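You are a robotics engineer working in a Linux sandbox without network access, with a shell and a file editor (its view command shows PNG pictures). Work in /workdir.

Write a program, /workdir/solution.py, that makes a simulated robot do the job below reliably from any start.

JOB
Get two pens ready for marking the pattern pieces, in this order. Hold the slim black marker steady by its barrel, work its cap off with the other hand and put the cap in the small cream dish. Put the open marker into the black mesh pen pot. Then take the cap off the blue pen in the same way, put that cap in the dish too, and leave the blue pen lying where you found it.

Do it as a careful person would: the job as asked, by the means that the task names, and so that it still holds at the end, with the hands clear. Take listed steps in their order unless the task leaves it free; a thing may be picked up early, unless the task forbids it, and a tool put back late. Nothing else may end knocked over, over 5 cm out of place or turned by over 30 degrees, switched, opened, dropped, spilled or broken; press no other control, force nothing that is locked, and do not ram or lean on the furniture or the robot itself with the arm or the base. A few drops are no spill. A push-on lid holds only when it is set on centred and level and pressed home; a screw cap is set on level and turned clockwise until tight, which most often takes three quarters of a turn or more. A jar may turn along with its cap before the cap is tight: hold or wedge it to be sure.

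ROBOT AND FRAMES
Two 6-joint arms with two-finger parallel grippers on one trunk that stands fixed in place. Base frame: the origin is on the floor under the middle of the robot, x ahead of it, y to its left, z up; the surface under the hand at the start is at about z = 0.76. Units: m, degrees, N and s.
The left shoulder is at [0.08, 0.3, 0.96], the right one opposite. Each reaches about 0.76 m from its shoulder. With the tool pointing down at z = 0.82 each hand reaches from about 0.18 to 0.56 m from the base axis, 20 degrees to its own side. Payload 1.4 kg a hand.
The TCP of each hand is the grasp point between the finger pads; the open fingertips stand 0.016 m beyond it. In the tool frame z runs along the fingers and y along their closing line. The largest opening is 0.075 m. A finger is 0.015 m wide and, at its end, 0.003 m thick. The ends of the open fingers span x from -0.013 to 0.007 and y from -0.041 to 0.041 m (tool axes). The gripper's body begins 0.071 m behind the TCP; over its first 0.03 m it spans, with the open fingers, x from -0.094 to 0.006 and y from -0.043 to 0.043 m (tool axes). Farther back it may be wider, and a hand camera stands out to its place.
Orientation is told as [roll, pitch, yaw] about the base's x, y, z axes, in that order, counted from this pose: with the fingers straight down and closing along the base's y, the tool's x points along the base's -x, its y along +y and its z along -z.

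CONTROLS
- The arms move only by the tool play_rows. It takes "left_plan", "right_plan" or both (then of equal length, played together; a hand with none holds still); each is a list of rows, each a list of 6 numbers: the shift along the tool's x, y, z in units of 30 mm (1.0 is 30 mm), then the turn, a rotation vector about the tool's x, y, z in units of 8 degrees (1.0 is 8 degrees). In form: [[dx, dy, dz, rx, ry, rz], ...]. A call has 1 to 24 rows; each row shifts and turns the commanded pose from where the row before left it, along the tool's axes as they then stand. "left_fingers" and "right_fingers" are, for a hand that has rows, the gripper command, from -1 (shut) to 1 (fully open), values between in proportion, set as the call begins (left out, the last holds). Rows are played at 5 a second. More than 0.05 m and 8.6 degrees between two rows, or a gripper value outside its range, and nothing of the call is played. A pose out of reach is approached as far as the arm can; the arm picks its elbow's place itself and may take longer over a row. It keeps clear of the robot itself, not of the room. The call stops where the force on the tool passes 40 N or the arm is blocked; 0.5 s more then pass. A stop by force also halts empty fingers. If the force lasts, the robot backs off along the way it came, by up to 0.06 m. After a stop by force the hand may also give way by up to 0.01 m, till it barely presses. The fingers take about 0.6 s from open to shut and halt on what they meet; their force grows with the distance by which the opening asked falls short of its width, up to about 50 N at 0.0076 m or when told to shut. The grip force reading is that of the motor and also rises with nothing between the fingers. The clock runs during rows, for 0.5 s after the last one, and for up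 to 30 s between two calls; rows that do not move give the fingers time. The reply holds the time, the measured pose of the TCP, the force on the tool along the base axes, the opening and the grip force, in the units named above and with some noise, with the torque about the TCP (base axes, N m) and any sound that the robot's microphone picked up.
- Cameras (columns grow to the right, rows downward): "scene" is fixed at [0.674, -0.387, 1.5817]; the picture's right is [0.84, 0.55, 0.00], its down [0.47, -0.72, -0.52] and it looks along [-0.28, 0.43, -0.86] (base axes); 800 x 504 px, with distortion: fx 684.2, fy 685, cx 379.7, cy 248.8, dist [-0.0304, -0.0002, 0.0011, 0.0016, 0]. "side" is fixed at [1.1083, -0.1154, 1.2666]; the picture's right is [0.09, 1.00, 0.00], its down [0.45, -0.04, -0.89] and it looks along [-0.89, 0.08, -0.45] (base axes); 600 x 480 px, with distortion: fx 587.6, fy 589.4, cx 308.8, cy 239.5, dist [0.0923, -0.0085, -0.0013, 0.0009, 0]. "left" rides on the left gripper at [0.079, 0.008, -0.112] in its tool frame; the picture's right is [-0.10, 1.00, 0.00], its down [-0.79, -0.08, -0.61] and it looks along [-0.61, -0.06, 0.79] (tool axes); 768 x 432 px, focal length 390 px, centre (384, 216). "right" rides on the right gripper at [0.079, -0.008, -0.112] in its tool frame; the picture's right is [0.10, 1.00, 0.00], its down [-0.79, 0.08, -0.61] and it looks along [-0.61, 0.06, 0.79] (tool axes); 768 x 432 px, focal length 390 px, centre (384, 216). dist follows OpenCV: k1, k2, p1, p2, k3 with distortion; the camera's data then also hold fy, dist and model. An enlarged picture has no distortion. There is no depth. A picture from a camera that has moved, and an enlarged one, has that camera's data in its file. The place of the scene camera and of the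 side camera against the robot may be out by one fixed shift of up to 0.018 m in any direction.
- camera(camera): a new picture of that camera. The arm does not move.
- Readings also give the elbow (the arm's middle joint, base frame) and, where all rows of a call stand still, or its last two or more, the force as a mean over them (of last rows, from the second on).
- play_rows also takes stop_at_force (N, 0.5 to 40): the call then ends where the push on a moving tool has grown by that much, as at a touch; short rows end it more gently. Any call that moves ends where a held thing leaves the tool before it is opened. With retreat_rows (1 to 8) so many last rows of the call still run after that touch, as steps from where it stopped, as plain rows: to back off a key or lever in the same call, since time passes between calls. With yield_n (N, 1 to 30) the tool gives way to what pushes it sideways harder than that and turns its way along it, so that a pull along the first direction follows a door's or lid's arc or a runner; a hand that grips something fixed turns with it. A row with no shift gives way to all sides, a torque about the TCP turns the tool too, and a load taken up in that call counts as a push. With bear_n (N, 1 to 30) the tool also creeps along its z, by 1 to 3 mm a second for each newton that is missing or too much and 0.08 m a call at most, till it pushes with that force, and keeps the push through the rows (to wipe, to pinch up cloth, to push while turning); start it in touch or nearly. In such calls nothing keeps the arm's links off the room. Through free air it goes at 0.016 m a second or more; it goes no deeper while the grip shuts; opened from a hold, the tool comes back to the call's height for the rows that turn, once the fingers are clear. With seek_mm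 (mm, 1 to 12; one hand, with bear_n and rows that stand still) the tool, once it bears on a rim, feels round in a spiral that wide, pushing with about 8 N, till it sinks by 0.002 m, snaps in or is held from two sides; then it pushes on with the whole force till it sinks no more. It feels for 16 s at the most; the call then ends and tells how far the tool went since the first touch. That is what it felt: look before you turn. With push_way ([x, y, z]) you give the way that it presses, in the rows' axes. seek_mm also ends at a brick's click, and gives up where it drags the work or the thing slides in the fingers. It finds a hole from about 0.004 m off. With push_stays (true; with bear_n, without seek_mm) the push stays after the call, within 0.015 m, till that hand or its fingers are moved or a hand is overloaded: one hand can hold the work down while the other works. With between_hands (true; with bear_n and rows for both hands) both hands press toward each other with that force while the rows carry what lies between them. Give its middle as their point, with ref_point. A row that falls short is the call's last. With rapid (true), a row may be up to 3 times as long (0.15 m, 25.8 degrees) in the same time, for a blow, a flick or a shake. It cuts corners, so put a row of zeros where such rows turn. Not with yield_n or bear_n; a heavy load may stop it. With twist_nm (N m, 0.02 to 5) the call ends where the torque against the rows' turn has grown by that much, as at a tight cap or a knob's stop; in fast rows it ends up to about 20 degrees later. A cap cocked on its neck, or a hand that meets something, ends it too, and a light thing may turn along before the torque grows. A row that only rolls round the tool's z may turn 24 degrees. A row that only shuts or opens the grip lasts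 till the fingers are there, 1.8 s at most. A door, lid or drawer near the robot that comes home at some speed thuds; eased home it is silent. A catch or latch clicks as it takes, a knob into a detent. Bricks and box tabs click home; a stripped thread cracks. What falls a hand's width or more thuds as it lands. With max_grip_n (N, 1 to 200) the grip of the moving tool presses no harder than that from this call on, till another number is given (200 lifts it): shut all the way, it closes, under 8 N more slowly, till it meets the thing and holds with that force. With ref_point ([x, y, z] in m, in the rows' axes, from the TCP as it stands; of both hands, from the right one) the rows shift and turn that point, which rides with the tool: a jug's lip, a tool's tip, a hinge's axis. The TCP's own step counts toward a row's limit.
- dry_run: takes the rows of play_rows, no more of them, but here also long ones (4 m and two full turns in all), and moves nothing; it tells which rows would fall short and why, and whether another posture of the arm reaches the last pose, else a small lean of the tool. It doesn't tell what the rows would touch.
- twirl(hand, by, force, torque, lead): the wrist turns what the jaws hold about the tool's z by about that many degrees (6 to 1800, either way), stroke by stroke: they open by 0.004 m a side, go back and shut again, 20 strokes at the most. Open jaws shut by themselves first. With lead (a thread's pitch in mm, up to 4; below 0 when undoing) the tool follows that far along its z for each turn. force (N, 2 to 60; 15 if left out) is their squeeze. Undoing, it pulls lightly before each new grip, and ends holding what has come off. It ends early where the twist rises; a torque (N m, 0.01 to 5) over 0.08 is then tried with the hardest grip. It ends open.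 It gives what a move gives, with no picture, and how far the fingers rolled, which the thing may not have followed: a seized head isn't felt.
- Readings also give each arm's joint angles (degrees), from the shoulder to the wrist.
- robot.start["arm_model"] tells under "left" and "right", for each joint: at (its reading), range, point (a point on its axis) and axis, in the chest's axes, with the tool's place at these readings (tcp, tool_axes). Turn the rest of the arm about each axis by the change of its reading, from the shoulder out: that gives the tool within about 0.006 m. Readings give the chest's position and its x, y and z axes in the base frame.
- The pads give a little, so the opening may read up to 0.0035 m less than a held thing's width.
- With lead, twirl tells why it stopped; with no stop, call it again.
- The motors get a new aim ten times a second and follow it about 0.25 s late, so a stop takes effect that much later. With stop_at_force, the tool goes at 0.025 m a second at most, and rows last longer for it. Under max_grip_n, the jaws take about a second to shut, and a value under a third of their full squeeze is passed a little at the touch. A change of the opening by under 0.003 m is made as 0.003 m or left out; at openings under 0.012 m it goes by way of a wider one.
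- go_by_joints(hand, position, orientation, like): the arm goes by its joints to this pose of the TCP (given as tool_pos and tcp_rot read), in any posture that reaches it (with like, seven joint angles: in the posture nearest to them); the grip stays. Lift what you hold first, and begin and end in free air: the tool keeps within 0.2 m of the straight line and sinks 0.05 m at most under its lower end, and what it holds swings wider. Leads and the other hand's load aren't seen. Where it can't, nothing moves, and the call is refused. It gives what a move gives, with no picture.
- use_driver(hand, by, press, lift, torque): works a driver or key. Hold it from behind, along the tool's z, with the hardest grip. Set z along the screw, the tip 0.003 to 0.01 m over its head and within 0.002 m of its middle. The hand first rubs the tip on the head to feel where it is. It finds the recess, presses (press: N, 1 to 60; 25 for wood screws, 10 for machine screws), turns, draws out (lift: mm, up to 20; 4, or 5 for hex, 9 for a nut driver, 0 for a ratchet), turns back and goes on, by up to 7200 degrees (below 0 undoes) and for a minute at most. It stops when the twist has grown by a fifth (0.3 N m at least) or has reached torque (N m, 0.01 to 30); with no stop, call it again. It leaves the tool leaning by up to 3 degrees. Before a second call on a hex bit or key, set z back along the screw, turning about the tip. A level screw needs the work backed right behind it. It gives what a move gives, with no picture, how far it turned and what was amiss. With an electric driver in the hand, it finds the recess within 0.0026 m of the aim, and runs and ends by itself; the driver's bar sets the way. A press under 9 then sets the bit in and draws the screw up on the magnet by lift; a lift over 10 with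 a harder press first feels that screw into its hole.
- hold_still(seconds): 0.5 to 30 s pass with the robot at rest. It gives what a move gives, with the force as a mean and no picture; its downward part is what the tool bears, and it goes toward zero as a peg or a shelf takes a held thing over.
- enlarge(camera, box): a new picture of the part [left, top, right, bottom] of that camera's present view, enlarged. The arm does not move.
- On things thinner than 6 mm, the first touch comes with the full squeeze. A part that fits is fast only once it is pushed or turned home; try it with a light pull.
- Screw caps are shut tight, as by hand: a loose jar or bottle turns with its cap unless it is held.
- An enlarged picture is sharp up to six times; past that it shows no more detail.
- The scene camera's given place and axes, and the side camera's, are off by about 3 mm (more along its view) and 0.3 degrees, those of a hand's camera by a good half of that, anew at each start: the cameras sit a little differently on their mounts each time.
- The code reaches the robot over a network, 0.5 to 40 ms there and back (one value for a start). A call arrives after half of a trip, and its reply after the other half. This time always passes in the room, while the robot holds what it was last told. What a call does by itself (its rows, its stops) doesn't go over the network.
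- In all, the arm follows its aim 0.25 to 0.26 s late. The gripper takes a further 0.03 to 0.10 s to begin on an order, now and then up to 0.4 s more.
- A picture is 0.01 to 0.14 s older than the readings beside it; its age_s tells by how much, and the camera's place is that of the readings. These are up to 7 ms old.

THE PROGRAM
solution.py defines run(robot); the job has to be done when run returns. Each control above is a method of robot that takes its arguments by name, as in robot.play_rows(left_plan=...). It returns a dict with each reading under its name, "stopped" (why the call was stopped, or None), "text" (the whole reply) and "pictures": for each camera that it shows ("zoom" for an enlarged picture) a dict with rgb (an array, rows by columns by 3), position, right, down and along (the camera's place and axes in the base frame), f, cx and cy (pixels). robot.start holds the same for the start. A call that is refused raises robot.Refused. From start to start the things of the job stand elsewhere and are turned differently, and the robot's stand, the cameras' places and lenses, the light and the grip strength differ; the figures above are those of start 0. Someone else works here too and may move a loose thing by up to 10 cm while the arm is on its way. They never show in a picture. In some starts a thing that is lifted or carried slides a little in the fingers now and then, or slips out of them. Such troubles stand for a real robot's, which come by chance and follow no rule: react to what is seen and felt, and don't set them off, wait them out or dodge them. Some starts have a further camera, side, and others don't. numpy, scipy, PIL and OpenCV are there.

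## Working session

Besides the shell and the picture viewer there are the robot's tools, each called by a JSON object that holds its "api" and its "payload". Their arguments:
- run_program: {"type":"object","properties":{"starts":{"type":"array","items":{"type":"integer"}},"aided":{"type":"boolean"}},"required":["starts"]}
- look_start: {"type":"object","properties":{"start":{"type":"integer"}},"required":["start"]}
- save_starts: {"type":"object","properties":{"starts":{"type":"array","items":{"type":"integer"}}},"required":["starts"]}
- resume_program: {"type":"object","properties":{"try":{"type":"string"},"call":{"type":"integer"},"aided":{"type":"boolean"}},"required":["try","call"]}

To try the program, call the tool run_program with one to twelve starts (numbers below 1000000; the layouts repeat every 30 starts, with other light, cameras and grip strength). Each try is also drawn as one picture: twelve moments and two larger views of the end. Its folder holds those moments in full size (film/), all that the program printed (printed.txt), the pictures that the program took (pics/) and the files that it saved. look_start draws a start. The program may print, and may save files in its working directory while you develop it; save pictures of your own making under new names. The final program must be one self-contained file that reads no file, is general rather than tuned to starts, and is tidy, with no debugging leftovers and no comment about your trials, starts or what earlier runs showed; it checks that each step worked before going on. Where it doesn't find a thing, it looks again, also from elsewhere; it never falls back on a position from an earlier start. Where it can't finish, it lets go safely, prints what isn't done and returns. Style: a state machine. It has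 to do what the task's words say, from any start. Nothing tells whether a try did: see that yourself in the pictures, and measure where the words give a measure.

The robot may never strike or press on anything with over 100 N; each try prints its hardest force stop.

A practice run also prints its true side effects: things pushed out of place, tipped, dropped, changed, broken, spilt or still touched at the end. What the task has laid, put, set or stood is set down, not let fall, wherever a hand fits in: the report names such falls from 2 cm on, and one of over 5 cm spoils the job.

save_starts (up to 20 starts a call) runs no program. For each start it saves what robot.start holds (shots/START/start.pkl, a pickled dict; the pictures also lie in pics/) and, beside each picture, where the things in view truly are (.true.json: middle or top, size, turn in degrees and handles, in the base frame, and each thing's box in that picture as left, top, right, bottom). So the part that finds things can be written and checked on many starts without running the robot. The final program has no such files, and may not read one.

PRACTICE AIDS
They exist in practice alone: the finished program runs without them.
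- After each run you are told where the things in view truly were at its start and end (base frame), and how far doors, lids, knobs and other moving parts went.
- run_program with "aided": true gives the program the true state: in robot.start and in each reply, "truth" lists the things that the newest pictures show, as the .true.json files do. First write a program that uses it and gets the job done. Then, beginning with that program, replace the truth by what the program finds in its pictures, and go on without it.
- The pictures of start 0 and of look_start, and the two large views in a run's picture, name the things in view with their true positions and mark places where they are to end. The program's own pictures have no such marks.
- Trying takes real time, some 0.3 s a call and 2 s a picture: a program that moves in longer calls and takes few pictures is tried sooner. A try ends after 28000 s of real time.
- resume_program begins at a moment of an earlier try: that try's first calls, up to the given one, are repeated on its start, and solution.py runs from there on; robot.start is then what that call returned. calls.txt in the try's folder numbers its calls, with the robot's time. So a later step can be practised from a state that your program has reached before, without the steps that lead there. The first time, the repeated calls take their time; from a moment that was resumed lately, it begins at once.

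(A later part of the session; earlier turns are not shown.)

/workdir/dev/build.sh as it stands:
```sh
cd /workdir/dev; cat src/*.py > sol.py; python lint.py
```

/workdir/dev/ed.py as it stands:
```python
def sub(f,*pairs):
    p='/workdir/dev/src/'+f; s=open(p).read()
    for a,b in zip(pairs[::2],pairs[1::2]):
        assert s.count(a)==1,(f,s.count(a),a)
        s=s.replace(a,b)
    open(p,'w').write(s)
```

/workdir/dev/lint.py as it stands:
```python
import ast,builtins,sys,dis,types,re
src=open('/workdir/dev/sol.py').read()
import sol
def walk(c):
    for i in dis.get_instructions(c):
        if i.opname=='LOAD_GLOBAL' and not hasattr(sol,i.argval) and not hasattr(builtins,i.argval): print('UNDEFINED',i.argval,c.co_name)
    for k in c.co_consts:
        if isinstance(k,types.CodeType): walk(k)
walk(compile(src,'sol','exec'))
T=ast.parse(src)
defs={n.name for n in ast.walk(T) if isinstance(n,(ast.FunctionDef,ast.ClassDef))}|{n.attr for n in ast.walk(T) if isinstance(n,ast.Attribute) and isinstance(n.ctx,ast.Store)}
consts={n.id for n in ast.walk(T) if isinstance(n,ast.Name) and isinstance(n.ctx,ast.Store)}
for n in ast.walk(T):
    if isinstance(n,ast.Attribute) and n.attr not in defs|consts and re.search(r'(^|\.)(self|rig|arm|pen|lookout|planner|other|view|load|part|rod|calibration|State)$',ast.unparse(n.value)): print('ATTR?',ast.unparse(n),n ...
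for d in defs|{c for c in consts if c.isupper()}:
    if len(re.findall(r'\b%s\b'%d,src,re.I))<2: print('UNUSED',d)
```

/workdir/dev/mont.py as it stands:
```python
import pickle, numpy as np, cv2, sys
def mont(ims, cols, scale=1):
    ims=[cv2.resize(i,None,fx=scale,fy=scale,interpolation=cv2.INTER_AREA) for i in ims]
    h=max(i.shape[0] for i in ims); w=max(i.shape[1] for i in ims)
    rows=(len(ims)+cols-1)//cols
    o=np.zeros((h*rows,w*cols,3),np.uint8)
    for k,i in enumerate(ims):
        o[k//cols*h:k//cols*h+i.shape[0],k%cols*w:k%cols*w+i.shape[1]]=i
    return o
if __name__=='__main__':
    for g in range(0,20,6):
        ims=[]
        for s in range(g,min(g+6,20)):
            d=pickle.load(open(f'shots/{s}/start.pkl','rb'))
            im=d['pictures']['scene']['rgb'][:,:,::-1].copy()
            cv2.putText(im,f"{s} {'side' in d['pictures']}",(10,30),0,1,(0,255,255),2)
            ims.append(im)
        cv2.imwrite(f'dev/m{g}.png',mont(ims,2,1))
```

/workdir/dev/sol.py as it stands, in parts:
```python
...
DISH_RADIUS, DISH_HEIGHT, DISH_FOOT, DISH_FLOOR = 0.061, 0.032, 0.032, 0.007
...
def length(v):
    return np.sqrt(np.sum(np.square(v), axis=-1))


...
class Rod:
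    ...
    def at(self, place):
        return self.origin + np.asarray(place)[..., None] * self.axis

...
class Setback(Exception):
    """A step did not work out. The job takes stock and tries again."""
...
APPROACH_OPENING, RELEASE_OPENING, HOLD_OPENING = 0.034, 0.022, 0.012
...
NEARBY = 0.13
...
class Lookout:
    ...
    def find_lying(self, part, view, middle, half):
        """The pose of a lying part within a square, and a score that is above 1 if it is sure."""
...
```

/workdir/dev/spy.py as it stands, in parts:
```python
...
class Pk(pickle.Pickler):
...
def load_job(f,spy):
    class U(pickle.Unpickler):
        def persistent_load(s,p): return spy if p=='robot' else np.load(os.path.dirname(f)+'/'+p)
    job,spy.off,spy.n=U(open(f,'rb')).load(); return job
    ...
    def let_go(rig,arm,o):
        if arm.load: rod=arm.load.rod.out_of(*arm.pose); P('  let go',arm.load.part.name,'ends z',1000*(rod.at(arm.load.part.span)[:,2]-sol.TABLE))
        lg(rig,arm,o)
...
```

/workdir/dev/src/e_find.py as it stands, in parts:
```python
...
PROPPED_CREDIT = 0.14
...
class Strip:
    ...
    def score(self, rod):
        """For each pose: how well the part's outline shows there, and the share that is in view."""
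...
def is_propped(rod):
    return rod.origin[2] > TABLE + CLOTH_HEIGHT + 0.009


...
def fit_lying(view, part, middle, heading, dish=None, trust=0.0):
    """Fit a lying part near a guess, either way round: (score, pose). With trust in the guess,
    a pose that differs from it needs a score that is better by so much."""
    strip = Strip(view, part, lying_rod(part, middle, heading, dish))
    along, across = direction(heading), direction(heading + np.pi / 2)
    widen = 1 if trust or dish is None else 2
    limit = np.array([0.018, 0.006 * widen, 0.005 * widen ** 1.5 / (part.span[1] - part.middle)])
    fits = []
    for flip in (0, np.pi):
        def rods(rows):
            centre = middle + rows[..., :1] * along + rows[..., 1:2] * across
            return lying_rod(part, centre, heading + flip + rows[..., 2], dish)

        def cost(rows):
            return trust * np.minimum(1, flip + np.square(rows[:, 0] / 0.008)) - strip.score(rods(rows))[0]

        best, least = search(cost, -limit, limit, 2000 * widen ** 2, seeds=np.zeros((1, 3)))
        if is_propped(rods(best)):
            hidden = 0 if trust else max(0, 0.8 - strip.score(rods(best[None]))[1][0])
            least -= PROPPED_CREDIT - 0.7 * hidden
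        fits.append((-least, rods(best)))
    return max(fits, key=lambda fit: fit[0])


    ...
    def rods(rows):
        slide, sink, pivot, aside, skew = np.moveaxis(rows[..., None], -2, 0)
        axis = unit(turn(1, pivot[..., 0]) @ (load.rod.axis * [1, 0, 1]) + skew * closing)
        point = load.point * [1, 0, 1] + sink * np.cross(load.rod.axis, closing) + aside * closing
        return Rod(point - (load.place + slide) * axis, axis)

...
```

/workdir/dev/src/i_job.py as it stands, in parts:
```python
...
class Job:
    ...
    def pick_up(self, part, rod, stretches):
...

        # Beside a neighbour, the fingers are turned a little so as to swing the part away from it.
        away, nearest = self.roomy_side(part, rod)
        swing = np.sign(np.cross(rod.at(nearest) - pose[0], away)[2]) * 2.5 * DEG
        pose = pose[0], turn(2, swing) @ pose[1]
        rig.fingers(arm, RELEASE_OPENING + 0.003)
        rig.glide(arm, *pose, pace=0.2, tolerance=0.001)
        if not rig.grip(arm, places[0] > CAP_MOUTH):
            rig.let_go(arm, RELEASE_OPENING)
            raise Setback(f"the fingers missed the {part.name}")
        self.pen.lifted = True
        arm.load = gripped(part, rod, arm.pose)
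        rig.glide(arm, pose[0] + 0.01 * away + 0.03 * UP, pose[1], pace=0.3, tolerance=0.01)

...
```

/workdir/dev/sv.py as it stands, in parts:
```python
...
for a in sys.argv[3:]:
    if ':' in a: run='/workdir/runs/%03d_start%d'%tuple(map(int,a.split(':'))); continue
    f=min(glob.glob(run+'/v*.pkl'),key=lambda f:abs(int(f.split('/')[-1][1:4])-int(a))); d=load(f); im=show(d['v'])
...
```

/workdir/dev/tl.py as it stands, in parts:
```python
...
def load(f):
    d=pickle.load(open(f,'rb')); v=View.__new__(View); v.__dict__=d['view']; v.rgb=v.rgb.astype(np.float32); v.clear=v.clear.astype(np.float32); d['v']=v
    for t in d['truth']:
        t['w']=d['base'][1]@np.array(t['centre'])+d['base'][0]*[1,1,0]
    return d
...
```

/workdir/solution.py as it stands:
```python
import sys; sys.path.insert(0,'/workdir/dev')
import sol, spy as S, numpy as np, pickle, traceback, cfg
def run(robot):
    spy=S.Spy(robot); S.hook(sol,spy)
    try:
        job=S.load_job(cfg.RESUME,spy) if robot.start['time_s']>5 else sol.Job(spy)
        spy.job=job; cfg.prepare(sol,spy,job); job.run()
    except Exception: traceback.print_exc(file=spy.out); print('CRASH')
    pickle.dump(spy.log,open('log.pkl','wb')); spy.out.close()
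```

View /workdir/dev/v.png

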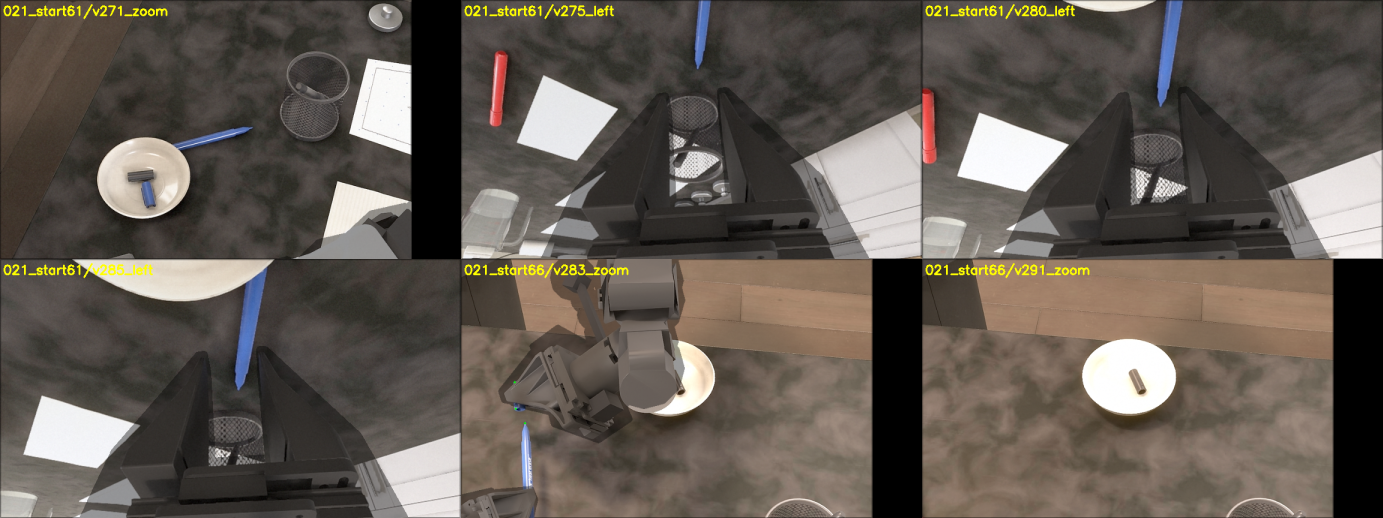

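```bash
cd /workdir/dev; cat > e1.py <<'EOF'
from ed import sub
sub('e_find.py',
'''        if is_propped(rods(best)):
            hidden = 0 if trust else max(0, 0.8 - strip.score(rods(best[None]))[1][0])
            least -= PROPPED_CREDIT - 0.7 * hidden
''','''        if is_propped(rods(best)):
            hidden = 0 if trust else max(0, 0.8 - strip.score(rods(best[None]))[1][0])
            over_dish = length((rods(best).at(np.linspace(*part.span, 28)) - dish)[:, :2]) < DISH_RADIUS
            least -= PROPPED_CREDIT * np.interp(over_dish.mean(), [0.05, 0.25], [-1, 1]) - 0.7 * hidden
''')
sub('i_job.py',
'''            rig.let_go(arm, RELEASE_OPENING)
            raise Setback(f"the fingers missed the {part.name}")
''','''            rig.let_go(arm, RELEASE_OPENING)
            if is_propped(rod):
                rig.fallen.discard(part)
            raise Setback(f"the fingers missed the {part.name}")
''')
EOF
python e1.py; sh build.sh; cat > t29.py <<'EOF'
from tl import *
import spy as S
class Sp: pass
def job(run,n): return S.load_job('/workdir/runs/%s/job%03d.pkl'%(run,n),Sp())
j=job('021_start61',270)
for f in ['v271_zoom','v280_left','v285_left','v300_zoom']:
    d=load('/workdir/runs/021_start61/%s.pkl'%f); p=j.pens[1].barrel
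    t=[t['w'] for t in d['truth'] if t['name']=='blue fabric pen'][0]
    for k in range(2):
        r,s=j.lookout.find_lying(p,d['v'],t,NEARBY); print(f,'%.2f'%s,1000*(r.origin-t),is_propped(r))
EOF
python t29.py; cat t27.py | head -30; cat t28.py | head -30
```

```text
v271_zoom 1.29 [2.1 0.2 0.6] False
v271_zoom 1.29 [2.1 0.2 0.6] False
v280_left 1.30 [-0.6 -1.2 17.9] True
v280_left 1.31 [-0.6 -1.2 17.9] True
v285_left 1.91 [-0.1  1.   0.6] False
v285_left 1.91 [-0.1  1.   0.6] False
v300_zoom 1.54 [0.2 0.5 0.6] False
v300_zoom 1.54 [0.2 0.5 0.6] False
from tl import *
ims=[]
for f in('014_start11/v128_zoom.pkl','014_start17/v134_zoom.pkl'):
    d=load('/workdir/runs/'+f); v=d['v']
    v.hide_hull(np.vstack([ring_points(d['pot'], POT_RADIUS, 0), ring_points(d['pot'],.06,.125)])); im=show(v)
    part=bare('a','black')
    for p,h in pen_candidates(v,part,d['dish'],.09,3):
        hi=v.ground(v.project(p),TABLE+DISH_HEIGHT); s,r=fit_lying(v,part,np.r_[hi[:2],TABLE],h,d['dish'])
        if is_propped(r) and s>.6: draw(im,v,part,r)
    ims.append(im)
cv2.imwrite('v.png',mont(ims,2,.7))
from t18 import *
from multiprocessing import Pool
def groups():
  G=[]
  for run in sorted(glob.glob('/workdir/runs/01[3469]_*')):
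    hands=sorted(glob.glob(run+'/v*_[lr]*.pkl')); last=-99
    for l in open(run+'/dbg.txt'):
        if '==' in l: last=-99
        m=re.match(r'\[(\d+)\]\s+in pot (\S+)',l)
        if m:
            n=int(m[1])
            if last<0: G.append(glob.glob(run+'/v%03d_zoom.pkl'%(n-1)))
            else: G[-1]+=[h for h in hands if last<int(h.split('/')[-1][1:4])<n]
            last=n
  return [g for g in G if len(g)>1]
def one(g):
    D=[load(f) for f in g]; pot=D[-1]['pot']; gauges=[stripe_gauge(d['v'],pot) for d in D]
    def cost(rows):
        heading, swing, out = rows.T[..., None]
        foot = pot + POT_FLOOR * UP - out[..., None] * direction(heading + swing)
        rest = pot + POT_HEIGHT * UP + (POT_RADIUS - 0.008) * direction(heading)
        return -sum(np.minimum(.01,gauge(foot, unit(rest - foot))) for gauge in gauges)
    return label(D[0]),len(g),round(-1000*float(search(cost, [-np.pi, -0.7, -0.02], [np.pi, 0.7, 0.039], 6000)[1]),1),g[0][15:25]
if __name__=='__main__':
    R=Pool(2).map(one,groups())
    for w in(True,False):
        for n in(2,3): print(w,n,sorted(r[2] for r in R if r[:2]==(w,n)))
```

```bash
cd /workdir/dev; cat src/c_view.py src/d_calib.py; cat build.sh; awk 'length>118' sol.py | wc -l; grep -n "open(\|print(\|import " sol.py; cp sol.py ../solution.py
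```

```text
# ---------------------------------------------------------------------------- pictures

def blur(image, sigma):
    return cv2.GaussianBlur(image, (0, 0), sigma)


def masked_blur(image, mask, sigma):
    return blur(image * mask, sigma) / (blur(mask, sigma) + 1e-4)


def ring_points(middle, radius, height):
    return np.r_[middle[:2], TABLE + height] + radius * direction(np.arange(24) * 15 * DEG)


def plane_grid(middle, half, step, height=TABLE):
    """Points on a level square; rows run along x and columns along y."""
    ticks = np.arange(-round(half / step), round(half / step) + 1) * step
    x, y = np.meshgrid(middle[0] + ticks, middle[1] + ticks, indexing="ij")
    return np.stack([x, y, np.full_like(x, height)], -1)


class View:
    """A picture without distortion, its camera's pose, and the pixels that show the room."""

    def __init__(self, picture):
        self.rgb = np.asarray(picture["rgb"], np.float32)
        self.position = np.array(picture["position"], float)
        axes = np.array([picture["right"], picture["down"], picture["along"]], float).T
        self.rotation = Rotation.from_matrix(axes).as_matrix()
        self.focal = float(picture["f"])
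        self.centre = np.array([picture["cx"], picture["cy"]], float) - 0.5
        self.size = np.array(self.rgb.shape[1::-1])
        self.clear = np.pad(np.ones(self.size[::-1] - 4, np.float32), 2)

    def project(self, points):
        local = (points - self.position) @ self.rotation
        slope = local[..., :2] / np.maximum(local[..., 2:], 1e-3)
        return np.clip(slope, -8, 8) * self.focal + self.centre

    def ground(self, pixels, height=TABLE):
        """Where the rays through pixels meet a level plane."""
        slope = (np.asarray(pixels) - self.centre) / self.focal
        rays = slope @ self.rotation.T[:2] + self.rotation[:, 2]
        return self.position + rays * (height - self.position[2]) / rays[..., 2:]

    def sample(self, image, points):
        """The values of an image of this view's size at a table of world points."""
        return cv2.remap(image, self.project(points).astype(np.float32), None, cv2.INTER_LINEAR)

    def share_seen(self, points):
        return float(self.sample(self.clear, points[None]).mean())

    def duplicate(self):
        view = copy.copy(self)
        view.clear = self.clear.copy()
        return view

    def hide_hull(self, points, border=7):
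        if ((points - self.position) @ self.rotation[:, 2]).min() > 0.005:
            hull = cv2.convexHull(self.project(points).astype(np.int32))
            cv2.fillConvexPoly(self.clear, hull, 0)
            cv2.polylines(self.clear, [hull], True, 0, border)

    def hide_balls(self, centres, radii):
        angles = np.linspace(0, 2 * np.pi, 12, endpoint=False)[:, None]
        for centre, radius in zip(centres, radii):
            ray = unit(centre - self.position)
            across = unit(np.cross(ray, self.rotation[:, 1]))
            ring = np.cos(angles) * across + np.sin(angles) * np.cross(ray, across)
            self.hide_hull(centre + radius * ring)

    def flat(self, grid):
        """The picture laid onto a grid of world points, and the mask of what it shows there."""
        middle = grid[grid.shape[0] // 2, grid.shape[1] // 2]
        cell = length(grid[1, 0] - grid[0, 0]) * self.focal / length(middle - self.position)
        smooth = blur(self.rgb, np.clip(0.4 * cell, 0.3, 1.5))
        return self.sample(smooth, grid), (self.sample(self.clear, grid) > 0.99).astype(np.float32)


def stitch(whole, tiles):
    """One view with twice the detail of the picture `whole`, from enlarged parts of it."""
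    base = cv2.resize(np.asarray(whole["rgb"], np.float32), None, fx=2, fy=2)
    view = View(dict(whole, rgb=base, f=2 * whole["f"], cx=2 * whole["cx"], cy=2 * whole["cy"]))
    total, weights = np.zeros_like(base), np.zeros(base.shape[:2], np.float32)
    for tile in map(View, tiles):
        scale = view.focal / tile.focal
        warp = np.c_[scale * np.eye(2), view.centre - scale * tile.centre]
        feather = cv2.distanceTransform(tile.clear.astype(np.uint8), cv2.DIST_L2, 3)
        rgb, weight = (cv2.warpAffine(a, warp, tuple(view.size)) for a in (tile.rgb, feather))
        gain = np.median((base[weight > 0] + 1) / (rgb[weight > 0] + 1), axis=0)
        total += rgb * gain * weight[..., None]
        weights += weight
    view.rgb = np.where(weights[..., None] > 0, total / np.maximum(weights, 1e-6)[..., None], base)
    view.clear *= weights > 0
    return view


# ---------------------------------------------------------------------------- calibration

class Calibration:
    """Fits the errors of the arms and cameras to the hands' pictures of the table top."""

    CELL = 0.00125
    # The expected size of: the scene camera's tilt and distance; the trunk's shift and turn; the
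    # joints' sag and slack; and, for each arm, its joints' offsets, its camera's mount and its tilt.
    SPREAD = np.r_[[0.35 * DEG] * 2, 0.015, 0.014, 0.014, 0.005,
                   DEG * np.r_[0.25, 0.25, 1, 0, 0.3, 0.3, 0.4, 0, 0, [0.1] * 6],
                   np.tile(np.r_[DEG * np.array([1, 0.7, 1, 2.5, 2, 2.5]),
                                 [0.001] * 3, [0.15 * DEG] * 3, [0.25 * DEG] * 2], 2)]
    POSE_NOISE = np.r_[[0.0005] * 3, [0.08 * DEG] * 5]

    def __init__(self, scene, arms):
        self.scene, self.arms = copy.copy(scene), arms
        self.pivot = scene.ground(scene.size * [0.5, 0.65])
        self.grid = plane_grid((0.55, 0.0), 0.47, self.CELL)
        red = likeness(scene.flat(self.grid + CLOTH_HEIGHT * UP)[0], "red") > 0.5
        cloth = cv2.morphologyEx(red.astype(np.uint8), cv2.MORPH_OPEN, np.ones((15, 15)))
        self.grid[..., 2] += CLOTH_HEIGHT * cloth
        self.even = 1 - cv2.morphologyEx(cloth, cv2.MORPH_GRADIENT, np.ones((9, 9)))
        self.map = self.marbling(scene)
        self.values = np.zeros(len(self.SPREAD))
        self.sightings = []
        self.table_points = np.zeros((0, 2))

    def marbling(self, view):
        """The fine pattern of the table and the cloth, without the outlines of things on them."""
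        rgb, mask = view.flat(self.grid)
        outlines = sum(np.square(slope).sum(-1) for slope in slopes(rgb)) > 0.2 ** 2
        mask *= self.even * cv2.erode(1 - outlines.astype(np.uint8), np.ones((5, 5)))
        shade = np.log(rgb.mean(2) + 8)
        detail = masked_blur(shade, mask, 1.0) - masked_blur(shade, mask, 4)
        return mask * detail / np.sqrt(masked_blur(detail ** 2, mask, 4) + 0.03 ** 2), mask

    def match(self, view, half, reach, stride):
        """For patches of the table: where the view puts them, by how much they lie elsewhere
        in the map, and a matrix that weighs that shift."""
        (known, known_mask), (seen, seen_mask) = self.map, self.marbling(view)
        window, edge = (2 * half + 1,) * 2, half + reach
        usable = (cv2.blur(known_mask, window) > 0.7) & (cv2.blur(seen_mask, window) > 0.75)
        usable &= length(self.grid - view.position) < 3.5 * (view.position[2] - TABLE)
        matches = []
        for i, j in np.argwhere(usable[edge:-edge:stride, edge:-edge:stride]) * stride + edge:
            fit = cv2.matchTemplate(known[i - edge:i + edge + 1, j - edge:j + edge + 1],
                                    seen[i - half:i + half + 1, j - half:j + half + 1],
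                                    cv2.TM_CCOEFF_NORMED)
            a, b = np.unravel_index(fit.argmax(), fit.shape)
            if fit[a, b] > 0.55 and 0 < min(a, b) and max(a, b) < 2 * reach:
                first, second = (np.array(np.gradient(f, axis=(-2, -1), edge_order=2)) for f in (
                    fit[a - 1:a + 2, b - 1:b + 2], np.gradient(fit[a - 1:a + 2, b - 1:b + 2], edge_order=2)))
                bends, axes = np.linalg.eigh(-second[..., 1, 1])
                if bends[0] > 0.01:
                    peak = np.array([a, b]) - reach + axes @ (first[:, 1, 1] @ axes / bends)
                    sharpness = np.minimum(np.sqrt(bends / (1.05 - fit[a, b])), 0.8) / 0.0002
                    matches.append((self.grid[i, j], self.CELL * np.r_[peak, 0], (axes * sharpness).T))
        return [np.array(column) for column in zip(*matches)] if len(matches) >= 12 else None

    def scene_view(self, view, errors=None):
        """A view of the scene camera with its tilt and distance put right."""
        tilt_x, tilt_y, stretch = self.values[:3] if errors is None else errors
        tilt = from_rotvec([tilt_x, tilt_y, 0])
        view = copy.copy(view)
        view.position = self.pivot + (1 + stretch) * tilt @ (self.scene.position - self.pivot)
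        view.rotation = tilt @ self.scene.rotation
        return view

    def register(self, view):
        """The view's true pose and the scene camera's tilt, with their covariance; or None."""
        guess, view = view, copy.copy(view)
        errors, prior = np.zeros(9), np.r_[[0.05] * 3, [0.2] * 3, [0.02] * 2, 0.001]
        first_reach = 40 if len(self.sightings) < 8 else 16
        for half, reach, stride in ((16, first_reach, 14), (13, 4, 10), (13, 3, 10)):
            matches = self.match(view, half, reach, stride)
            if matches is None:
                return None
            points, shifts, _ = matches
            agree = cv2.findHomography(1000 * points[:, :2], 1000 * (points + shifts)[:, :2],
                                       cv2.RANSAC, 1.8)[1]
            if agree is None or agree.sum() < 12:
                return None
            points, shifts, weights = (column[agree[:, 0] > 0] for column in matches)
            pixels, scene_pixels = view.project(points), self.scene.project(points + shifts)

            def misfit(x):
                view.position = guess.position + x[:3]
                view.rotation = from_rotvec(x[3:6]) @ guess.rotation
                heights = points[:, 2:] + x[8] * (points[:, 2:] > TABLE)
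                gaps = (view.ground(pixels, heights)
                        - self.scene_view(self.scene, [*x[6:8], 0]).ground(scene_pixels, heights))
                return np.r_[apply(weights, gaps[:, :2]).ravel(), x / prior]

            fit = least_squares(misfit, errors, loss="soft_l1", x_scale=0.01, max_nfev=25)
            errors = fit.x
            good = length(misfit(errors)[:-9].reshape(-1, 2)) < 2.5
        if good.sum() < 25:
            return None
        points = points[good, :2]
        crowded = (length(points[:, None] - points) < 0.02).sum(1) >= 6
        self.table_points = np.vstack([self.table_points, points[crowded]])
        return view, errors[6:8], 4 * np.linalg.inv(fit.jac.T @ fit.jac)[:8, :8]

    @staticmethod
    def camera_pose(arm, read_q, lag, position, rotation):
        """The true pose of a hand's camera, from the pose that the robot gives for it."""
        read_position, read_rotation = forward(arm.side, read_q)
        tool, axes = arm.pose_at(read_q + arm.offsets + arm.sag * sag_shape(read_q) + arm.slack * lag)
        back = transposed(read_rotation)
        return (tool + apply(axes, apply(back, position - read_position) + arm.mount[:3]),
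                axes @ from_rotvec(arm.mount[3:]) @ back @ rotation)

    def hand_view(self, arm, picture):
        view = View(picture)
        view.position, view.rotation = self.camera_pose(arm, arm.read_q, arm.lag,
                                                        view.position, view.rotation)
        return view

    def learn(self, arm, picture, view):
        """Refine the calibration by one more picture. Tells whether the picture was of use."""
        found = self.register(view)
        if found is None:
            return False
        true, tilt, covariance = found
        given = View(picture)
        weight = np.linalg.inv(np.linalg.cholesky(covariance + np.diag(self.POSE_NOISE ** 2)))
        self.sightings.append((arm, arm.read_q, arm.lag, given.position, given.rotation,
                               true.position, true.rotation, tilt, weight))
        self.fit()
        return True

    def count(self, arm):
        return sum(sighting[0] is arm for sighting in self.sightings)

    def adopt(self, values):
        self.values = values
        for arm, own in zip(self.arms, values[21:].reshape(2, 14)):
            arm.sag, arm.slack = values[9:15], values[15:21]
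            arm.offsets, arm.mount = own[:6], own[6:12]
            foot = np.array([0.06, 0.3 * arm.side, 0.9])
            arm.base_turn = from_rotvec(values[6:9] + [*own[12:], 0])
            arm.base_shift = values[3:6] + turn(2, values[8]) @ foot - arm.base_turn @ foot

    def fit(self):
        batches = [(arm, [np.array(column) for column in zip(*(s[1:] for s in self.sightings
                                                               if s[0] is arm))])
                   for arm in self.arms if self.count(arm)]

        def misfit(x):
            self.adopt(x * self.SPREAD)
            parts = [x]
            for arm, (*readings, positions, rotations, tilts, weights) in batches:
                position, rotation = self.camera_pose(arm, *readings)
                gaps = np.c_[self.pivot + (1 + self.values[2]) * (positions - self.pivot) - position,
                             to_rotvec(rotations @ transposed(rotation)), tilts - self.values[:2]]
                parts.append(apply(weights, gaps).ravel())
            return np.concatenate(parts)

        start = self.values / np.maximum(self.SPREAD, 1e-9)
        self.adopt(least_squares(misfit, start, loss="soft_l1", f_scale=2, max_nfev=15,
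                                 ftol=1e-4).x * self.SPREAD)
cd /workdir/dev; cat src/*.py > sol.py; python lint.py
0
10:import copy
11:from collections import Counter
12:from contextlib import suppress
13:from dataclasses import dataclass
14:from enum import Enum, auto
16:import cv2
17:import numpy as np
18:from scipy.optimize import least_squares
19:from scipy.spatial.transform import Rotation
1733:        print("Not done: " + "; ".join(undone) + "." if undone else "The job is done.")
1743:            print(f"Setback in {state.name}: {trouble}")
2212:                print(f"Setback in letting go: {trouble}")
```

{"api": "run_program", "payload": {"starts": [20,21,22,23,24]}}

```text
start 20: the program ran to its end; ended at 396 s after 241 calls; force stops 0; side effects: none; picture: runs/022_start20/film.png
truly, at the start (base frame, m): pattern marker middle [0.587, 0.116, 0.766], turned -135.0 degrees; button dish middle [0.439, 0.074, 0.776], turned 66.0 degrees; pen pot middle [0.546, -0.028, 0.809], turned -87.0 degrees; blue fabric pen middle [0.512, -0.149, 0.766], turned -135.0 degrees; pen cap middle [0.551, -0.191, 0.766], turned -135.0 degrees; red fabric pen middle [0.586, -0.245, 0.766], turned -128.0 degrees; pen cap middle [0.544, 0.155, 0.766], turned -135.0 degrees; pen cap middle [0.629, -0.283, 0.766], turned -128.0 degrees; pocket welt piece middle [0.672, -0.205, 0.761], its own corners [[0.644, -0.106, 0.76], [0.573, -0.177, 0.76], [0.7, -0.304, 0.761], [0.771, -0.233, 0.76]], 100% lying open; steam iron middle [0.212, -0.614, 0.829], turned 164.0 degrees; interfacing offcut middle [0.544, -0.634, 0.766], its own corners [[0.537, -0.597, 0.766], [0.483, -0.653, 0.767], [0.559, -0.661, 0.766], [0.619, -0.645, 0.766]], 100% lying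 open
truly, at the end (base frame, m): pattern marker middle [0.543, -0.029, 0.819], turned -117.0 degrees; button dish middle [0.439, 0.076, 0.776], turned 65.0 degrees; pen pot middle [0.546, -0.027, 0.809], turned -86.0 degrees; blue fabric pen middle [0.513, -0.143, 0.765], turned -138.0 degrees; red fabric pen middle [0.586, -0.245, 0.766], turned -128.0 degrees; pen cap middle [0.441, 0.085, 0.773], turned -107.0 degrees; pen cap middle [0.629, -0.283, 0.766], turned -128.0 degrees; pen cap middle [0.432, 0.058, 0.773], turned -91.0 degrees; pocket welt piece middle [0.672, -0.205, 0.761], its own corners [[0.644, -0.106, 0.76], [0.573, -0.177, 0.76], [0.7, -0.304, 0.761], [0.771, -0.233, 0.76]], 100% lying open; steam iron middle [0.212, -0.614, 0.829], turned 164.0 degrees; interfacing offcut middle [0.544, -0.634, 0.766], its own corners [[0.537, -0.597, 0.766], [0.483, -0.653, 0.767], [0.559, -0.661, 0.766], [0.619, -0.645, 0.766]], 100% lying open
truly, parts that move: spray button slides from 0 (shut) to 5 (open) mm: -0 at the start, -0 to -0 on the way, -0 at the end; steam slider slides from 0 (shut) to 10 (open) mm: 0 at the start, 0 to 0 on the way, 0 at the end; fill flap turns from 0 (shut) to 120 (open) degrees: -0 at the start, -0 to -0 on the way, -0 at the end; heat dial turns from 0 (shut) to 270 (open) degrees: 0 at the start, 0 to 0 on the way, 0 at the end
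The job is done.

start 21: the program ran to its end; ended at 392 s after 236 calls; force stops 0; side effects: none; picture: runs/022_start21/film.png
truly, at the start (base frame, m): pattern marker middle [0.551, 0.081, 0.766], turned -135.0 degrees; button dish middle [0.449, -0.009, 0.776], turned -151.0 degrees; pen pot middle [0.526, -0.132, 0.809], turned 132.0 degrees; blue fabric pen middle [0.477, -0.184, 0.766], turned -135.0 degrees; pen cap middle [0.516, -0.227, 0.766], turned -135.0 degrees; red fabric pen middle [0.55, -0.28, 0.766], turned -128.0 degrees; pen cap middle [0.594, -0.318, 0.766], turned -128.0 degrees; pen cap middle [0.509, 0.12, 0.766], turned -135.0 degrees; pocket welt piece middle [0.636, -0.24, 0.761], its own corners [[0.608, -0.142, 0.76], [0.538, -0.212, 0.76], [0.665, -0.339, 0.761], [0.735, -0.269, 0.76]], 100% lying open
truly, at the end (base frame, m): pattern marker middle [0.531, -0.132, 0.82], turned 138.0 degrees; button dish middle [0.449, -0.009, 0.776], turned -151.0 degrees; pen pot middle [0.526, -0.131, 0.809], turned 132.0 degrees; blue fabric pen middle [0.483, -0.179, 0.765], turned -137.0 degrees; red fabric pen middle [0.55, -0.28, 0.766], turned -128.0 degrees; pen cap middle [0.594, -0.318, 0.766], turned -128.0 degrees; pocket welt piece middle [0.636, -0.24, 0.761], its own corners [[0.608, -0.142, 0.76], [0.538, -0.212, 0.76], [0.665, -0.339, 0.761], [0.735, -0.269, 0.76]], 100% lying open; pen cap middle [0.43, -0.013, 0.773], turned 6.0 degrees; pen cap middle [0.458, 0.016, 0.773], turned -111.0 degrees
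truly, parts that move: steam slider slides from 0 (shut) to 10 (open) mm: 0 at the start, 0 to 0 on the way, 0 at the end; spray button slides from 0 (shut) to 5 (open) mm: -0 at the start, -0 to -0 on the way, -0 at the end; fill flap turns from 0 (shut) to 120 (open) degrees: -0 at the start, -0 to -0 on the way, -0 at the end; heat dial turns from 0 (shut) to 270 (open) degrees: 0 at the start, 0 to 0 on the way, 0 at the end
The job is done.

start 22: the program ran to its end; ended at 366 s after 222 calls; force stops 0; side effects: none; picture: runs/022_start22/film.png
truly, at the start (base frame, m): pattern marker middle [0.622, 0.081, 0.766], turned -135.0 degrees; button dish middle [0.502, 0.057, 0.776], turned 45.0 degrees; pen pot middle [0.566, -0.082, 0.809], turned 89.0 degrees; blue fabric pen middle [0.548, -0.184, 0.766], turned -135.0 degrees; pen cap middle [0.587, -0.227, 0.766], turned -135.0 degrees; red fabric pen middle [0.621, -0.28, 0.766], turned -128.0 degrees; pen cap middle [0.579, 0.12, 0.766], turned -135.0 degrees; pen cap middle [0.665, -0.318, 0.766], turned -128.0 degrees; pocket welt piece middle [0.707, -0.24, 0.761], its own corners [[0.679, -0.142, 0.76], [0.608, -0.212, 0.76], [0.735, -0.339, 0.761], [0.806, -0.269, 0.76]], 100% lying open; spray button middle [0.282, -0.65, 0.877], slid to -0.0 (shut 0.0, open 0.005); fill flap middle [0.318, -0.669, 0.857], turned to -0.0 degrees (shut 0.0, open 120.0); heat dial middle [0.241, -0.647, 0.836], turned to 0.0 degrees (shut 0.0, open 270.0); steam shot button middle [0.278, -0.666, 0.877], slid to -0.0 (shut 0.0, open 0.005); steam iron middle [0.247, -0.649, 0.829], turned 164.0 degrees; interfacing offcut middle [0.579, -0.67, 0.766], its own corners [[0.573, -0.633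, 0.766], [0.519, -0.688, 0.767], [0.595, -0.696, 0.766], [0.655, -0.68, 0.766]], 100% lying open
truly, at the end (base frame, m): pattern marker middle [0.561, -0.084, 0.82], turned 89.0 degrees; button dish middle [0.502, 0.057, 0.776], turned 45.0 degrees; pen pot middle [0.566, -0.082, 0.809], turned 89.0 degrees; blue fabric pen middle [0.551, -0.179, 0.765], turned -136.0 degrees; red fabric pen middle [0.621, -0.28, 0.766], turned -128.0 degrees; pen cap middle [0.507, 0.067, 0.773], turned -106.0 degrees; pen cap middle [0.665, -0.318, 0.766], turned -128.0 degrees; pen cap middle [0.499, 0.047, 0.773], turned -110.0 degrees; pocket welt piece middle [0.707, -0.24, 0.761], its own corners [[0.679, -0.142, 0.76], [0.608, -0.212, 0.76], [0.735, -0.339, 0.761], [0.806, -0.269, 0.76]], 100% lying open; spray button middle [0.282, -0.65, 0.877], slid to -0.0 (shut 0.0, open 0.005); fill flap middle [0.318, -0.669, 0.857], turned to -0.0 degrees (shut 0.0, open 120.0); steam shot button middle [0.278, -0.666, 0.877], slid to -0.0 (shut 0.0, open 0.005); heat dial middle [0.241, -0.647, 0.836], turned to 0.0 degrees (shut 0.0, open 270.0); steam iron middle [0.247, -0.649, 0.829], turned 164.0 degrees; interfacing offcut middle [0.579, -0.67, 0.766], its own corners [[0.573, -0.633, 0.766], [0.519, -0.688, 0.767], [0.595, -0.696, 0.766], [0.655, -0.68, 0.766]], 100% lying open
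truly, parts that move: spray button slides from 0 (shut) to 5 (open) mm: -0 at the start, -0 to -0 on the way, -0 at the end; fill flap turns from 0 (shut) to 120 (open) degrees: -0 at the start, -0 to -0 on the way, -0 at the end; heat dial turns from 0 (shut) to 270 (open) degrees: 0 at the start, 0 to 0 on the way, 0 at the end; steam shot button slides from 0 (shut) to 5 (open) mm: -0 at the start, -0 to -0 on the way, -0 at the end; steam slider slides from 0 (shut) to 10 (open) mm: 0 at the start, 0 to 0 on the way, 0 at the end; self clean button slides from 0 (shut) to 2 (open) mm: -0 at the start, -0 to -0 on the way, -0 at the end
The job is done.

start 23: the program ran to its end; ended at 491 s after 306 calls; force stops 0; side effects: none; picture: runs/022_start23/film.png
truly, at the start (base frame, m): pattern marker middle [0.622, 0.152, 0.766], turned -135.0 degrees; button dish middle [0.45, 0.096, 0.776], turned 110.0 degrees; pen pot middle [0.606, -0.029, 0.809], turned -106.0 degrees; blue fabric pen middle [0.548, -0.113, 0.766], turned -135.0 degrees; pen cap middle [0.579, 0.191, 0.766], turned -135.0 degrees; red fabric pen middle [0.621, -0.209, 0.766], turned -128.0 degrees; pen cap middle [0.587, -0.156, 0.766], turned -135.0 degrees; pen cap middle [0.665, -0.247, 0.766], turned -128.0 degrees; heat dial middle [0.241, -0.576, 0.836], turned to 0.0 degrees (shut 0.0, open 270.0); steam iron middle [0.247, -0.578, 0.829], turned 164.0 degrees; pocket welt piece middle [0.707, -0.17, 0.761], its own corners [[0.679, -0.071, 0.76], [0.608, -0.141, 0.76], [0.735, -0.269, 0.761], [0.806, -0.198, 0.76]], 100% lying open; interfacing offcut middle [0.579, -0.599, 0.766], its own corners [[0.573, -0.562, 0.766], [0.519, -0.618, 0.767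], [0.595, -0.625, 0.766], [0.655, -0.61, 0.766]], 100% lying open
truly, at the end (base frame, m): pattern marker middle [0.6, -0.028, 0.82], turned 125.0 degrees; button dish middle [0.45, 0.095, 0.776], turned 110.0 degrees; pen pot middle [0.606, -0.029, 0.809], turned -106.0 degrees; blue fabric pen middle [0.546, -0.104, 0.765], turned 42.0 degrees; pen cap middle [0.45, 0.104, 0.773], turned 77.0 degrees; red fabric pen middle [0.621, -0.209, 0.766], turned -128.0 degrees; pen cap middle [0.451, 0.074, 0.773], turned -77.0 degrees; pen cap middle [0.665, -0.247, 0.766], turned -128.0 degrees; spray button middle [0.282, -0.579, 0.877], slid to -0.0 (shut 0.0, open 0.005); heat dial middle [0.241, -0.576, 0.836], turned to 0.0 degrees (shut 0.0, open 270.0); steam iron middle [0.247, -0.578, 0.829], turned 164.0 degrees; pocket welt piece middle [0.707, -0.17, 0.761], its own corners [[0.679, -0.071, 0.76], [0.608, -0.141, 0.76], [0.735, -0.269, 0.761], [0.806, -0.198, 0.76]], 100% lying open; interfacing offcut middle [0.579, -0.599, 0.766], its own corners [[0.573, -0.562, 0.766], [0.519, -0.618, 0.767], [0.595, -0.625, 0.766], [0.655, -0.61, 0.766]], 100% lying open
truly, parts that move: heat dial turns from 0 (shut) to 270 (open) degrees: 0 at the start, 0 to 0 on the way, 0 at the end; spray button slides from 0 (shut) to 5 (open) mm: -0 at the start, -0 to -0 on the way, -0 at the end; steam slider slides from 0 (shut) to 10 (open) mm: 0 at the start, 0 to 0 on the way, 0 at the end; fill flap turns from 0 (shut) to 120 (open) degrees: -0 at the start, -0 to -0 on the way, -0 at the end; steam shot button slides from 0 (shut) to 5 (open) mm: -0 at the start, -0 to -0 on the way, -0 at the end
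Setback in JOIN_HANDS: the free hand missed the pen
Setback in JOIN_HANDS: a move ended early: stopped in row 2 (right hand): the held thing left the tool; the commanded pose is now the measured one
The job is done.

start 24: the program ran to its end; ended at 380 s after 240 calls; force stops 0; side effects: none; picture: runs/022_start24/film.png
truly, at the start (base frame, m): pattern marker middle [0.622, 0.152, 0.766], turned -135.0 degrees; button dish middle [0.479, 0.124, 0.776], turned -89.0 degrees; pen pot middle [0.595, 0.037, 0.809], turned -35.0 degrees; blue fabric pen middle [0.548, -0.113, 0.766], turned -135.0 degrees; pen cap middle [0.579, 0.191, 0.766], turned -135.0 degrees; pen cap middle [0.587, -0.156, 0.766], turned -135.0 degrees; red fabric pen middle [0.621, -0.209, 0.766], turned -128.0 degrees; pen cap middle [0.665, -0.247, 0.766], turned -128.0 degrees; fill flap middle [0.318, -0.598, 0.857], turned to -0.0 degrees (shut 0.0, open 120.0); steam iron middle [0.247, -0.578, 0.829], turned 164.0 degrees; pocket welt piece middle [0.707, -0.17, 0.761], its own corners [[0.679, -0.071, 0.76], [0.608, -0.141, 0.76], [0.735, -0.269, 0.761], [0.806, -0.198, 0.76]], 100% lying open; interfacing offcut middle [0.579, -0.599, 0.766], its own corners [[0.573, -0.562, 0.766], [0.519, -0.618, 0.767], [0.595, -0.625, 0.766], [0.655, -0.61, 0.766]], 100% lying open
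truly, at the end (base frame, m): pattern marker middle [0.556, -0.019, 0.82], turned -145.0 degrees; button dish middle [0.477, 0.125, 0.776], turned -90.0 degrees; pen pot middle [0.55, -0.02, 0.809], turned -34.0 degrees; blue fabric pen middle [0.557, -0.113, 0.765], turned -138.0 degrees; pen cap middle [0.479, 0.135, 0.773], turned -104.0 degrees; red fabric pen middle [0.621, -0.209, 0.766], turned -128.0 degrees; pen cap middle [0.481, 0.105, 0.773], turned -43.0 degrees; pen cap middle [0.665, -0.247, 0.766], turned -128.0 degrees; fill flap middle [0.318, -0.598, 0.857], turned to -0.0 degrees (shut 0.0, open 120.0); pocket welt piece middle [0.707, -0.17, 0.761], its own corners [[0.679, -0.071, 0.76], [0.608, -0.141, 0.76], [0.735, -0.269, 0.761], [0.806, -0.198, 0.76]], 100% lying open; heat dial middle [0.241, -0.576, 0.836], turned to 0.0 degrees (shut 0.0, open 270.0); steam iron middle [0.247, -0.578, 0.829], turned 164.0 degrees; interfacing offcut middle [0.579, -0.599, 0.766], its own corners [[0.573, -0.562, 0.766], [0.519, -0.618, 0.767], [0.595, -0.625, 0.766], [0.655, -0.61, 0.766]], 100% lying open
truly, parts that move: fill flap turns from 0 (shut) to 120 (open) degrees: -0 at the start, -0 to -0 on the way, -0 at the end; spray button slides from 0 (shut) to 5 (open) mm: -0 at the start, -0 to -0 on the way, -0 at the end; steam slider slides from 0 (shut) to 10 (open) mm: 0 at the start, 0 to 0 on the way, 0 at the end; heat dial turns from 0 (shut) to 270 (open) degrees: 0 at the start, 0 to 0 on the way, 0 at the end; steam shot button slides from 0 (shut) to 5 (open) mm: -0 at the start, -0 to -0 on the way, -0 at the end
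The job is done.
```

View /workdir/runs/022_start23/film.png

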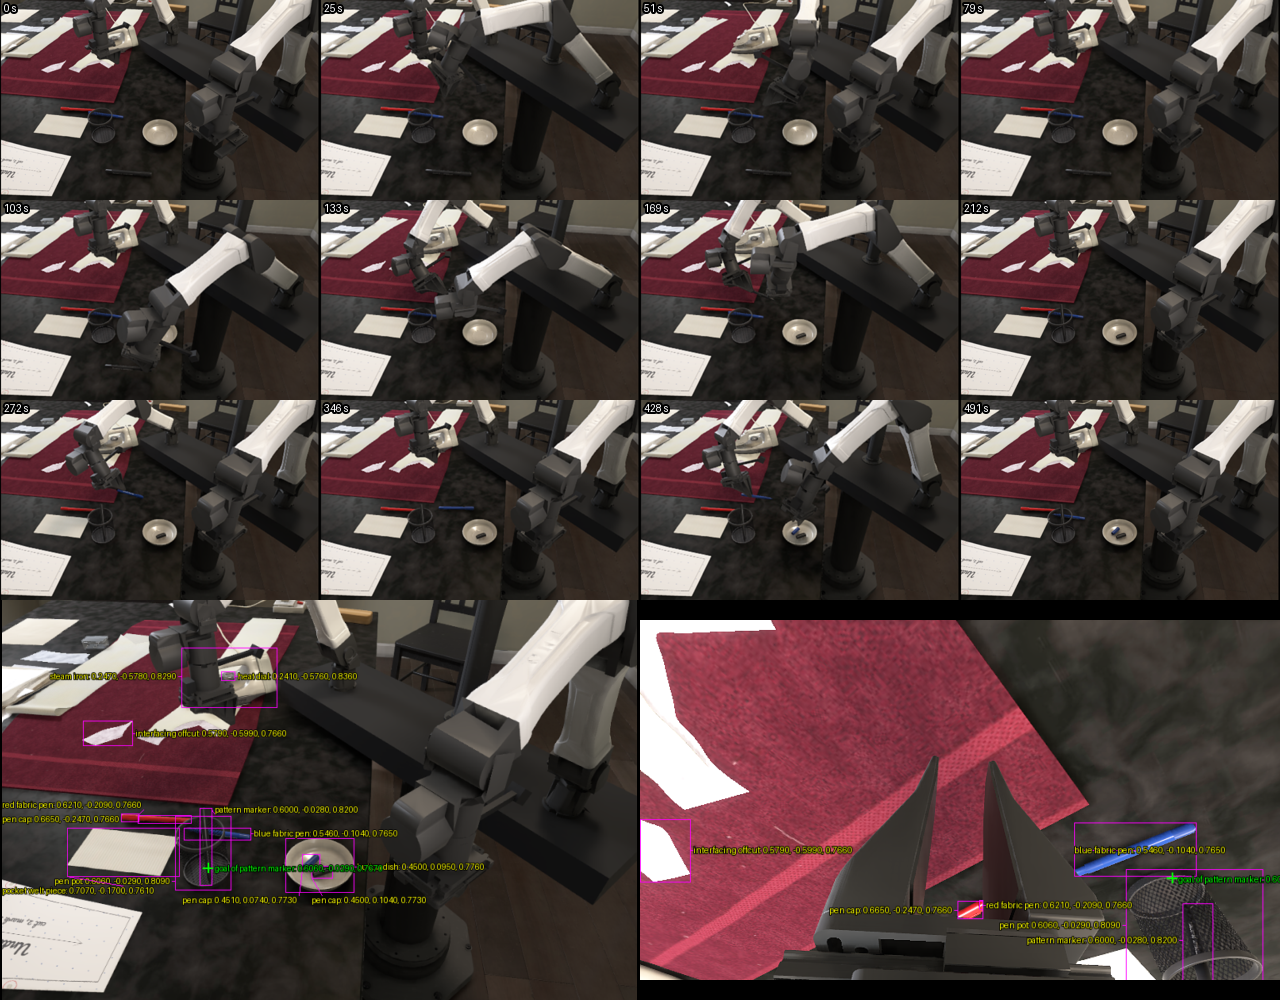

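```bash
cd /workdir/runs/022_start23; ls; ls pics | wc -l; ls pics | head -5; grep -n "left the tool" calls.txt | cut -c1-200; sed -n 60,110p calls.txt | cut -c1-170
```

```text
calls.txt
film
film.png
pics
printed.txt
solution.py
262
000_left.json
000_left.png
000_right.json
000_right.png
000_scene.json
60 103.0 s play_rows
61 103.1 s enlarge
62 103.1 s enlarge
63 112.2 s play_rows
64 113.1 s play_rows
65 113.1 s enlarge
66 113.2 s enlarge
67 119.2 s play_rows
68 120.3 s hold_still
69 120.3 s camera
70 121.8 s enlarge
71 121.8 s enlarge
72 126.1 s play_rows
73 126.9 s play_rows
74 127.6 s play_rows
75 128.4 s play_rows
76 129.1 s play_rows
77 131.7 s play_rows
78 132.6 s play_rows
79 133.4 s play_rows
80 134.2 s play_rows
81 134.9 s play_rows
82 135.7 s play_rows
83 136.4 s play_rows
84 137.2 s play_rows
85 137.2 s enlarge
86 137.3 s enlarge
87 142.9 s play_rows
88 149.5 s play_rows
89 150.2 s play_rows
90 151.0 s play_rows
91 152.0 s hold_still
92 152.0 s camera
93 153.5 s enlarge
94 153.5 s enlarge
95 157.0 s play_rows
96 158.2 s play_rows
97 159.9 s play_rows
98 160.9 s hold_still
99 161.0 s camera
100 162.6 s enlarge
101 162.6 s enlarge
102 165.9 s play_rows
103 169.2 s play_rows
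104 170.3 s hold_still
105 170.3 s camera
106 172.5 s enlarge
107 172.6 s enlarge
108 179.1 s play_rows
109 186.2 s play_rows
110 187.2 s play_rows
```

```bash
cd /workdir/runs/022_start23; awk '$2>255 && $2<350' calls.txt | awk '{printf "%s:%s:%s ", $1,$2,substr($4,1,4)}'; echo; ls pics | grep -v json | tr '\n' ' '
```

```text
155:255.1:play 156:255.8:play 157:257.8:play 158:258.7:play 159:260.4:play 160:260.5:enla 161:260.6:enla 162:272.2:play 163:274.7:play 164:275.9:play 165:275.9:enla 166:276.0:enla 167:280.9:play 168:282.0:hold 169:282.0:came 170:283.2:enla 171:283.2:enla 172:287.4:play 173:290.2:play 174:291.1:play 175:292.3:play 176:294.0:play 177:301.0:play 178:302.1:hold 179:302.1:came 180:303.2:enla 181:303.3:enla 182:307.3:hold 183:308.5:play 184:313.2:play 185:313.3:enla 186:313.3:enla 187:314.0:enla 188:314.1:enla 189:318.9:play 190:319.6:go_b 191:321.2:hold 192:322.1:play 193:323.3:play 194:325.8:play 195:325.9:enla 196:325.9:enla 197:326.7:enla 198:345.9:play 199:348.1:play 200:349.1:hold 201:349.1:came 
000_left.png 000_right.png 000_scene.png 000_side.png 001_scene.png 002_zoom.png 003_zoom.png 004_zoom.png 005_zoom.png 010_left.png 014_left.png 018_left.png 022_left.png 029_right.png 033_right.png 037_right.png 041_right.png 044_zoom.png 045_zoom.png 046_zoom.png 047_zoom.png 048_zoom.png 053_left.png 054_zoom.png 056_zoom.png 059_left.png 060_zoom.png 061_zoom.png 065_left.png 066_zoom.png 067_zoom.png 076_zoom.png 077_zoom.png 081_zoom.png 082_zoom.png 086_right.png 087_zoom.png 088_zoom.png 104_zoom.png 105_zoom.png 113_left.png 114_zoom.png 115_zoom.png 121_left.png 122_zoom.png 123_zoom.png 128_left.png 129_zoom.png 130_zoom.png 139_left.png 140_zoom.png 141_zoom.png 149_scene.png 150_zoom.png 151_zoom.png 152_zoom.png 153_zoom.png 154_zoom.png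 155_zoom.png 156_zoom.png 161_right.png 162_zoom.png 163_zoom.png 167_right.png 168_zoom.png 169_zoom.png 176_right.png 177_zoom.png 178_zoom.png 189_zoom.png 190_zoom.png 195_zoom.png 196_zoom.png 199_left.png 200_zoom.png 201_zoom.png 210_left.png 211_zoom.png 213_zoom.png 217_zoom.png 218_zoom.png 219_zoom.png 220_zoom.png 228_zoom.png 229_zoom.png 230_zoom.png 235_right.png 236_zoom.png 237_zoom.png 240_right.png 241_zoom.png 242_zoom.png 249_right.png 250_zoom.png 251_zoom.png 259_zoom.png 260_zoom.png 263_zoom.png 264_zoom.png 272_left.png 273_zoom.png 274_zoom.png 289_zoom.png 290_zoom.png 295_left.png 296_zoom.png 297_zoom.png 307_left.png 308_zoom.png 309_zoom.png 313_left.png 314_zoom.png 315_zoom.png 322_left.png 323_zoom.png 324_zoom.png 330_right.png 331_zoom.png 333_zoom.png 335_zoom.png 336_zoom.png 337_scene.png 338_zoom.png 339_zoom.png 340_zoom.png 341_zoom.png 342_zoom.png 343_zoom.png 344_zoom.png 345_zoom.png 346_zoom.png 
```

```bash
cd /workdir/dev; cat > pv.py <<'EOF'
import sys,glob,cv2,numpy as np
from mont import mont
ims=[]
for a in sys.argv[3:]:
    if ':' in a: run='/workdir/runs/%03d_start%d'%tuple(map(int,a.split(':'))); continue
    f=glob.glob(run+'/pics/%03d_*.png'%int(a))[0]; im=cv2.imread(f); im=(255*(im/255)**.6).astype(np.uint8)
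    im=im if im.shape[1]==768 else cv2.resize(im,(686,432))
    im=np.pad(im[:432],((0,0),(0,768-im.shape[1]),(0,0))); cv2.putText(im,f.split('/')[-1],(5,25),0,.7,(0,255,255),2); ims.append(im)
cv2.imwrite('/workdir/dev/v.png',mont(ims,int(sys.argv[1]),float(sys.argv[2])))
EOF
python pv.py 3 0.7 022:23 176 189 195 199 210 217
```

```text
(no output)
```

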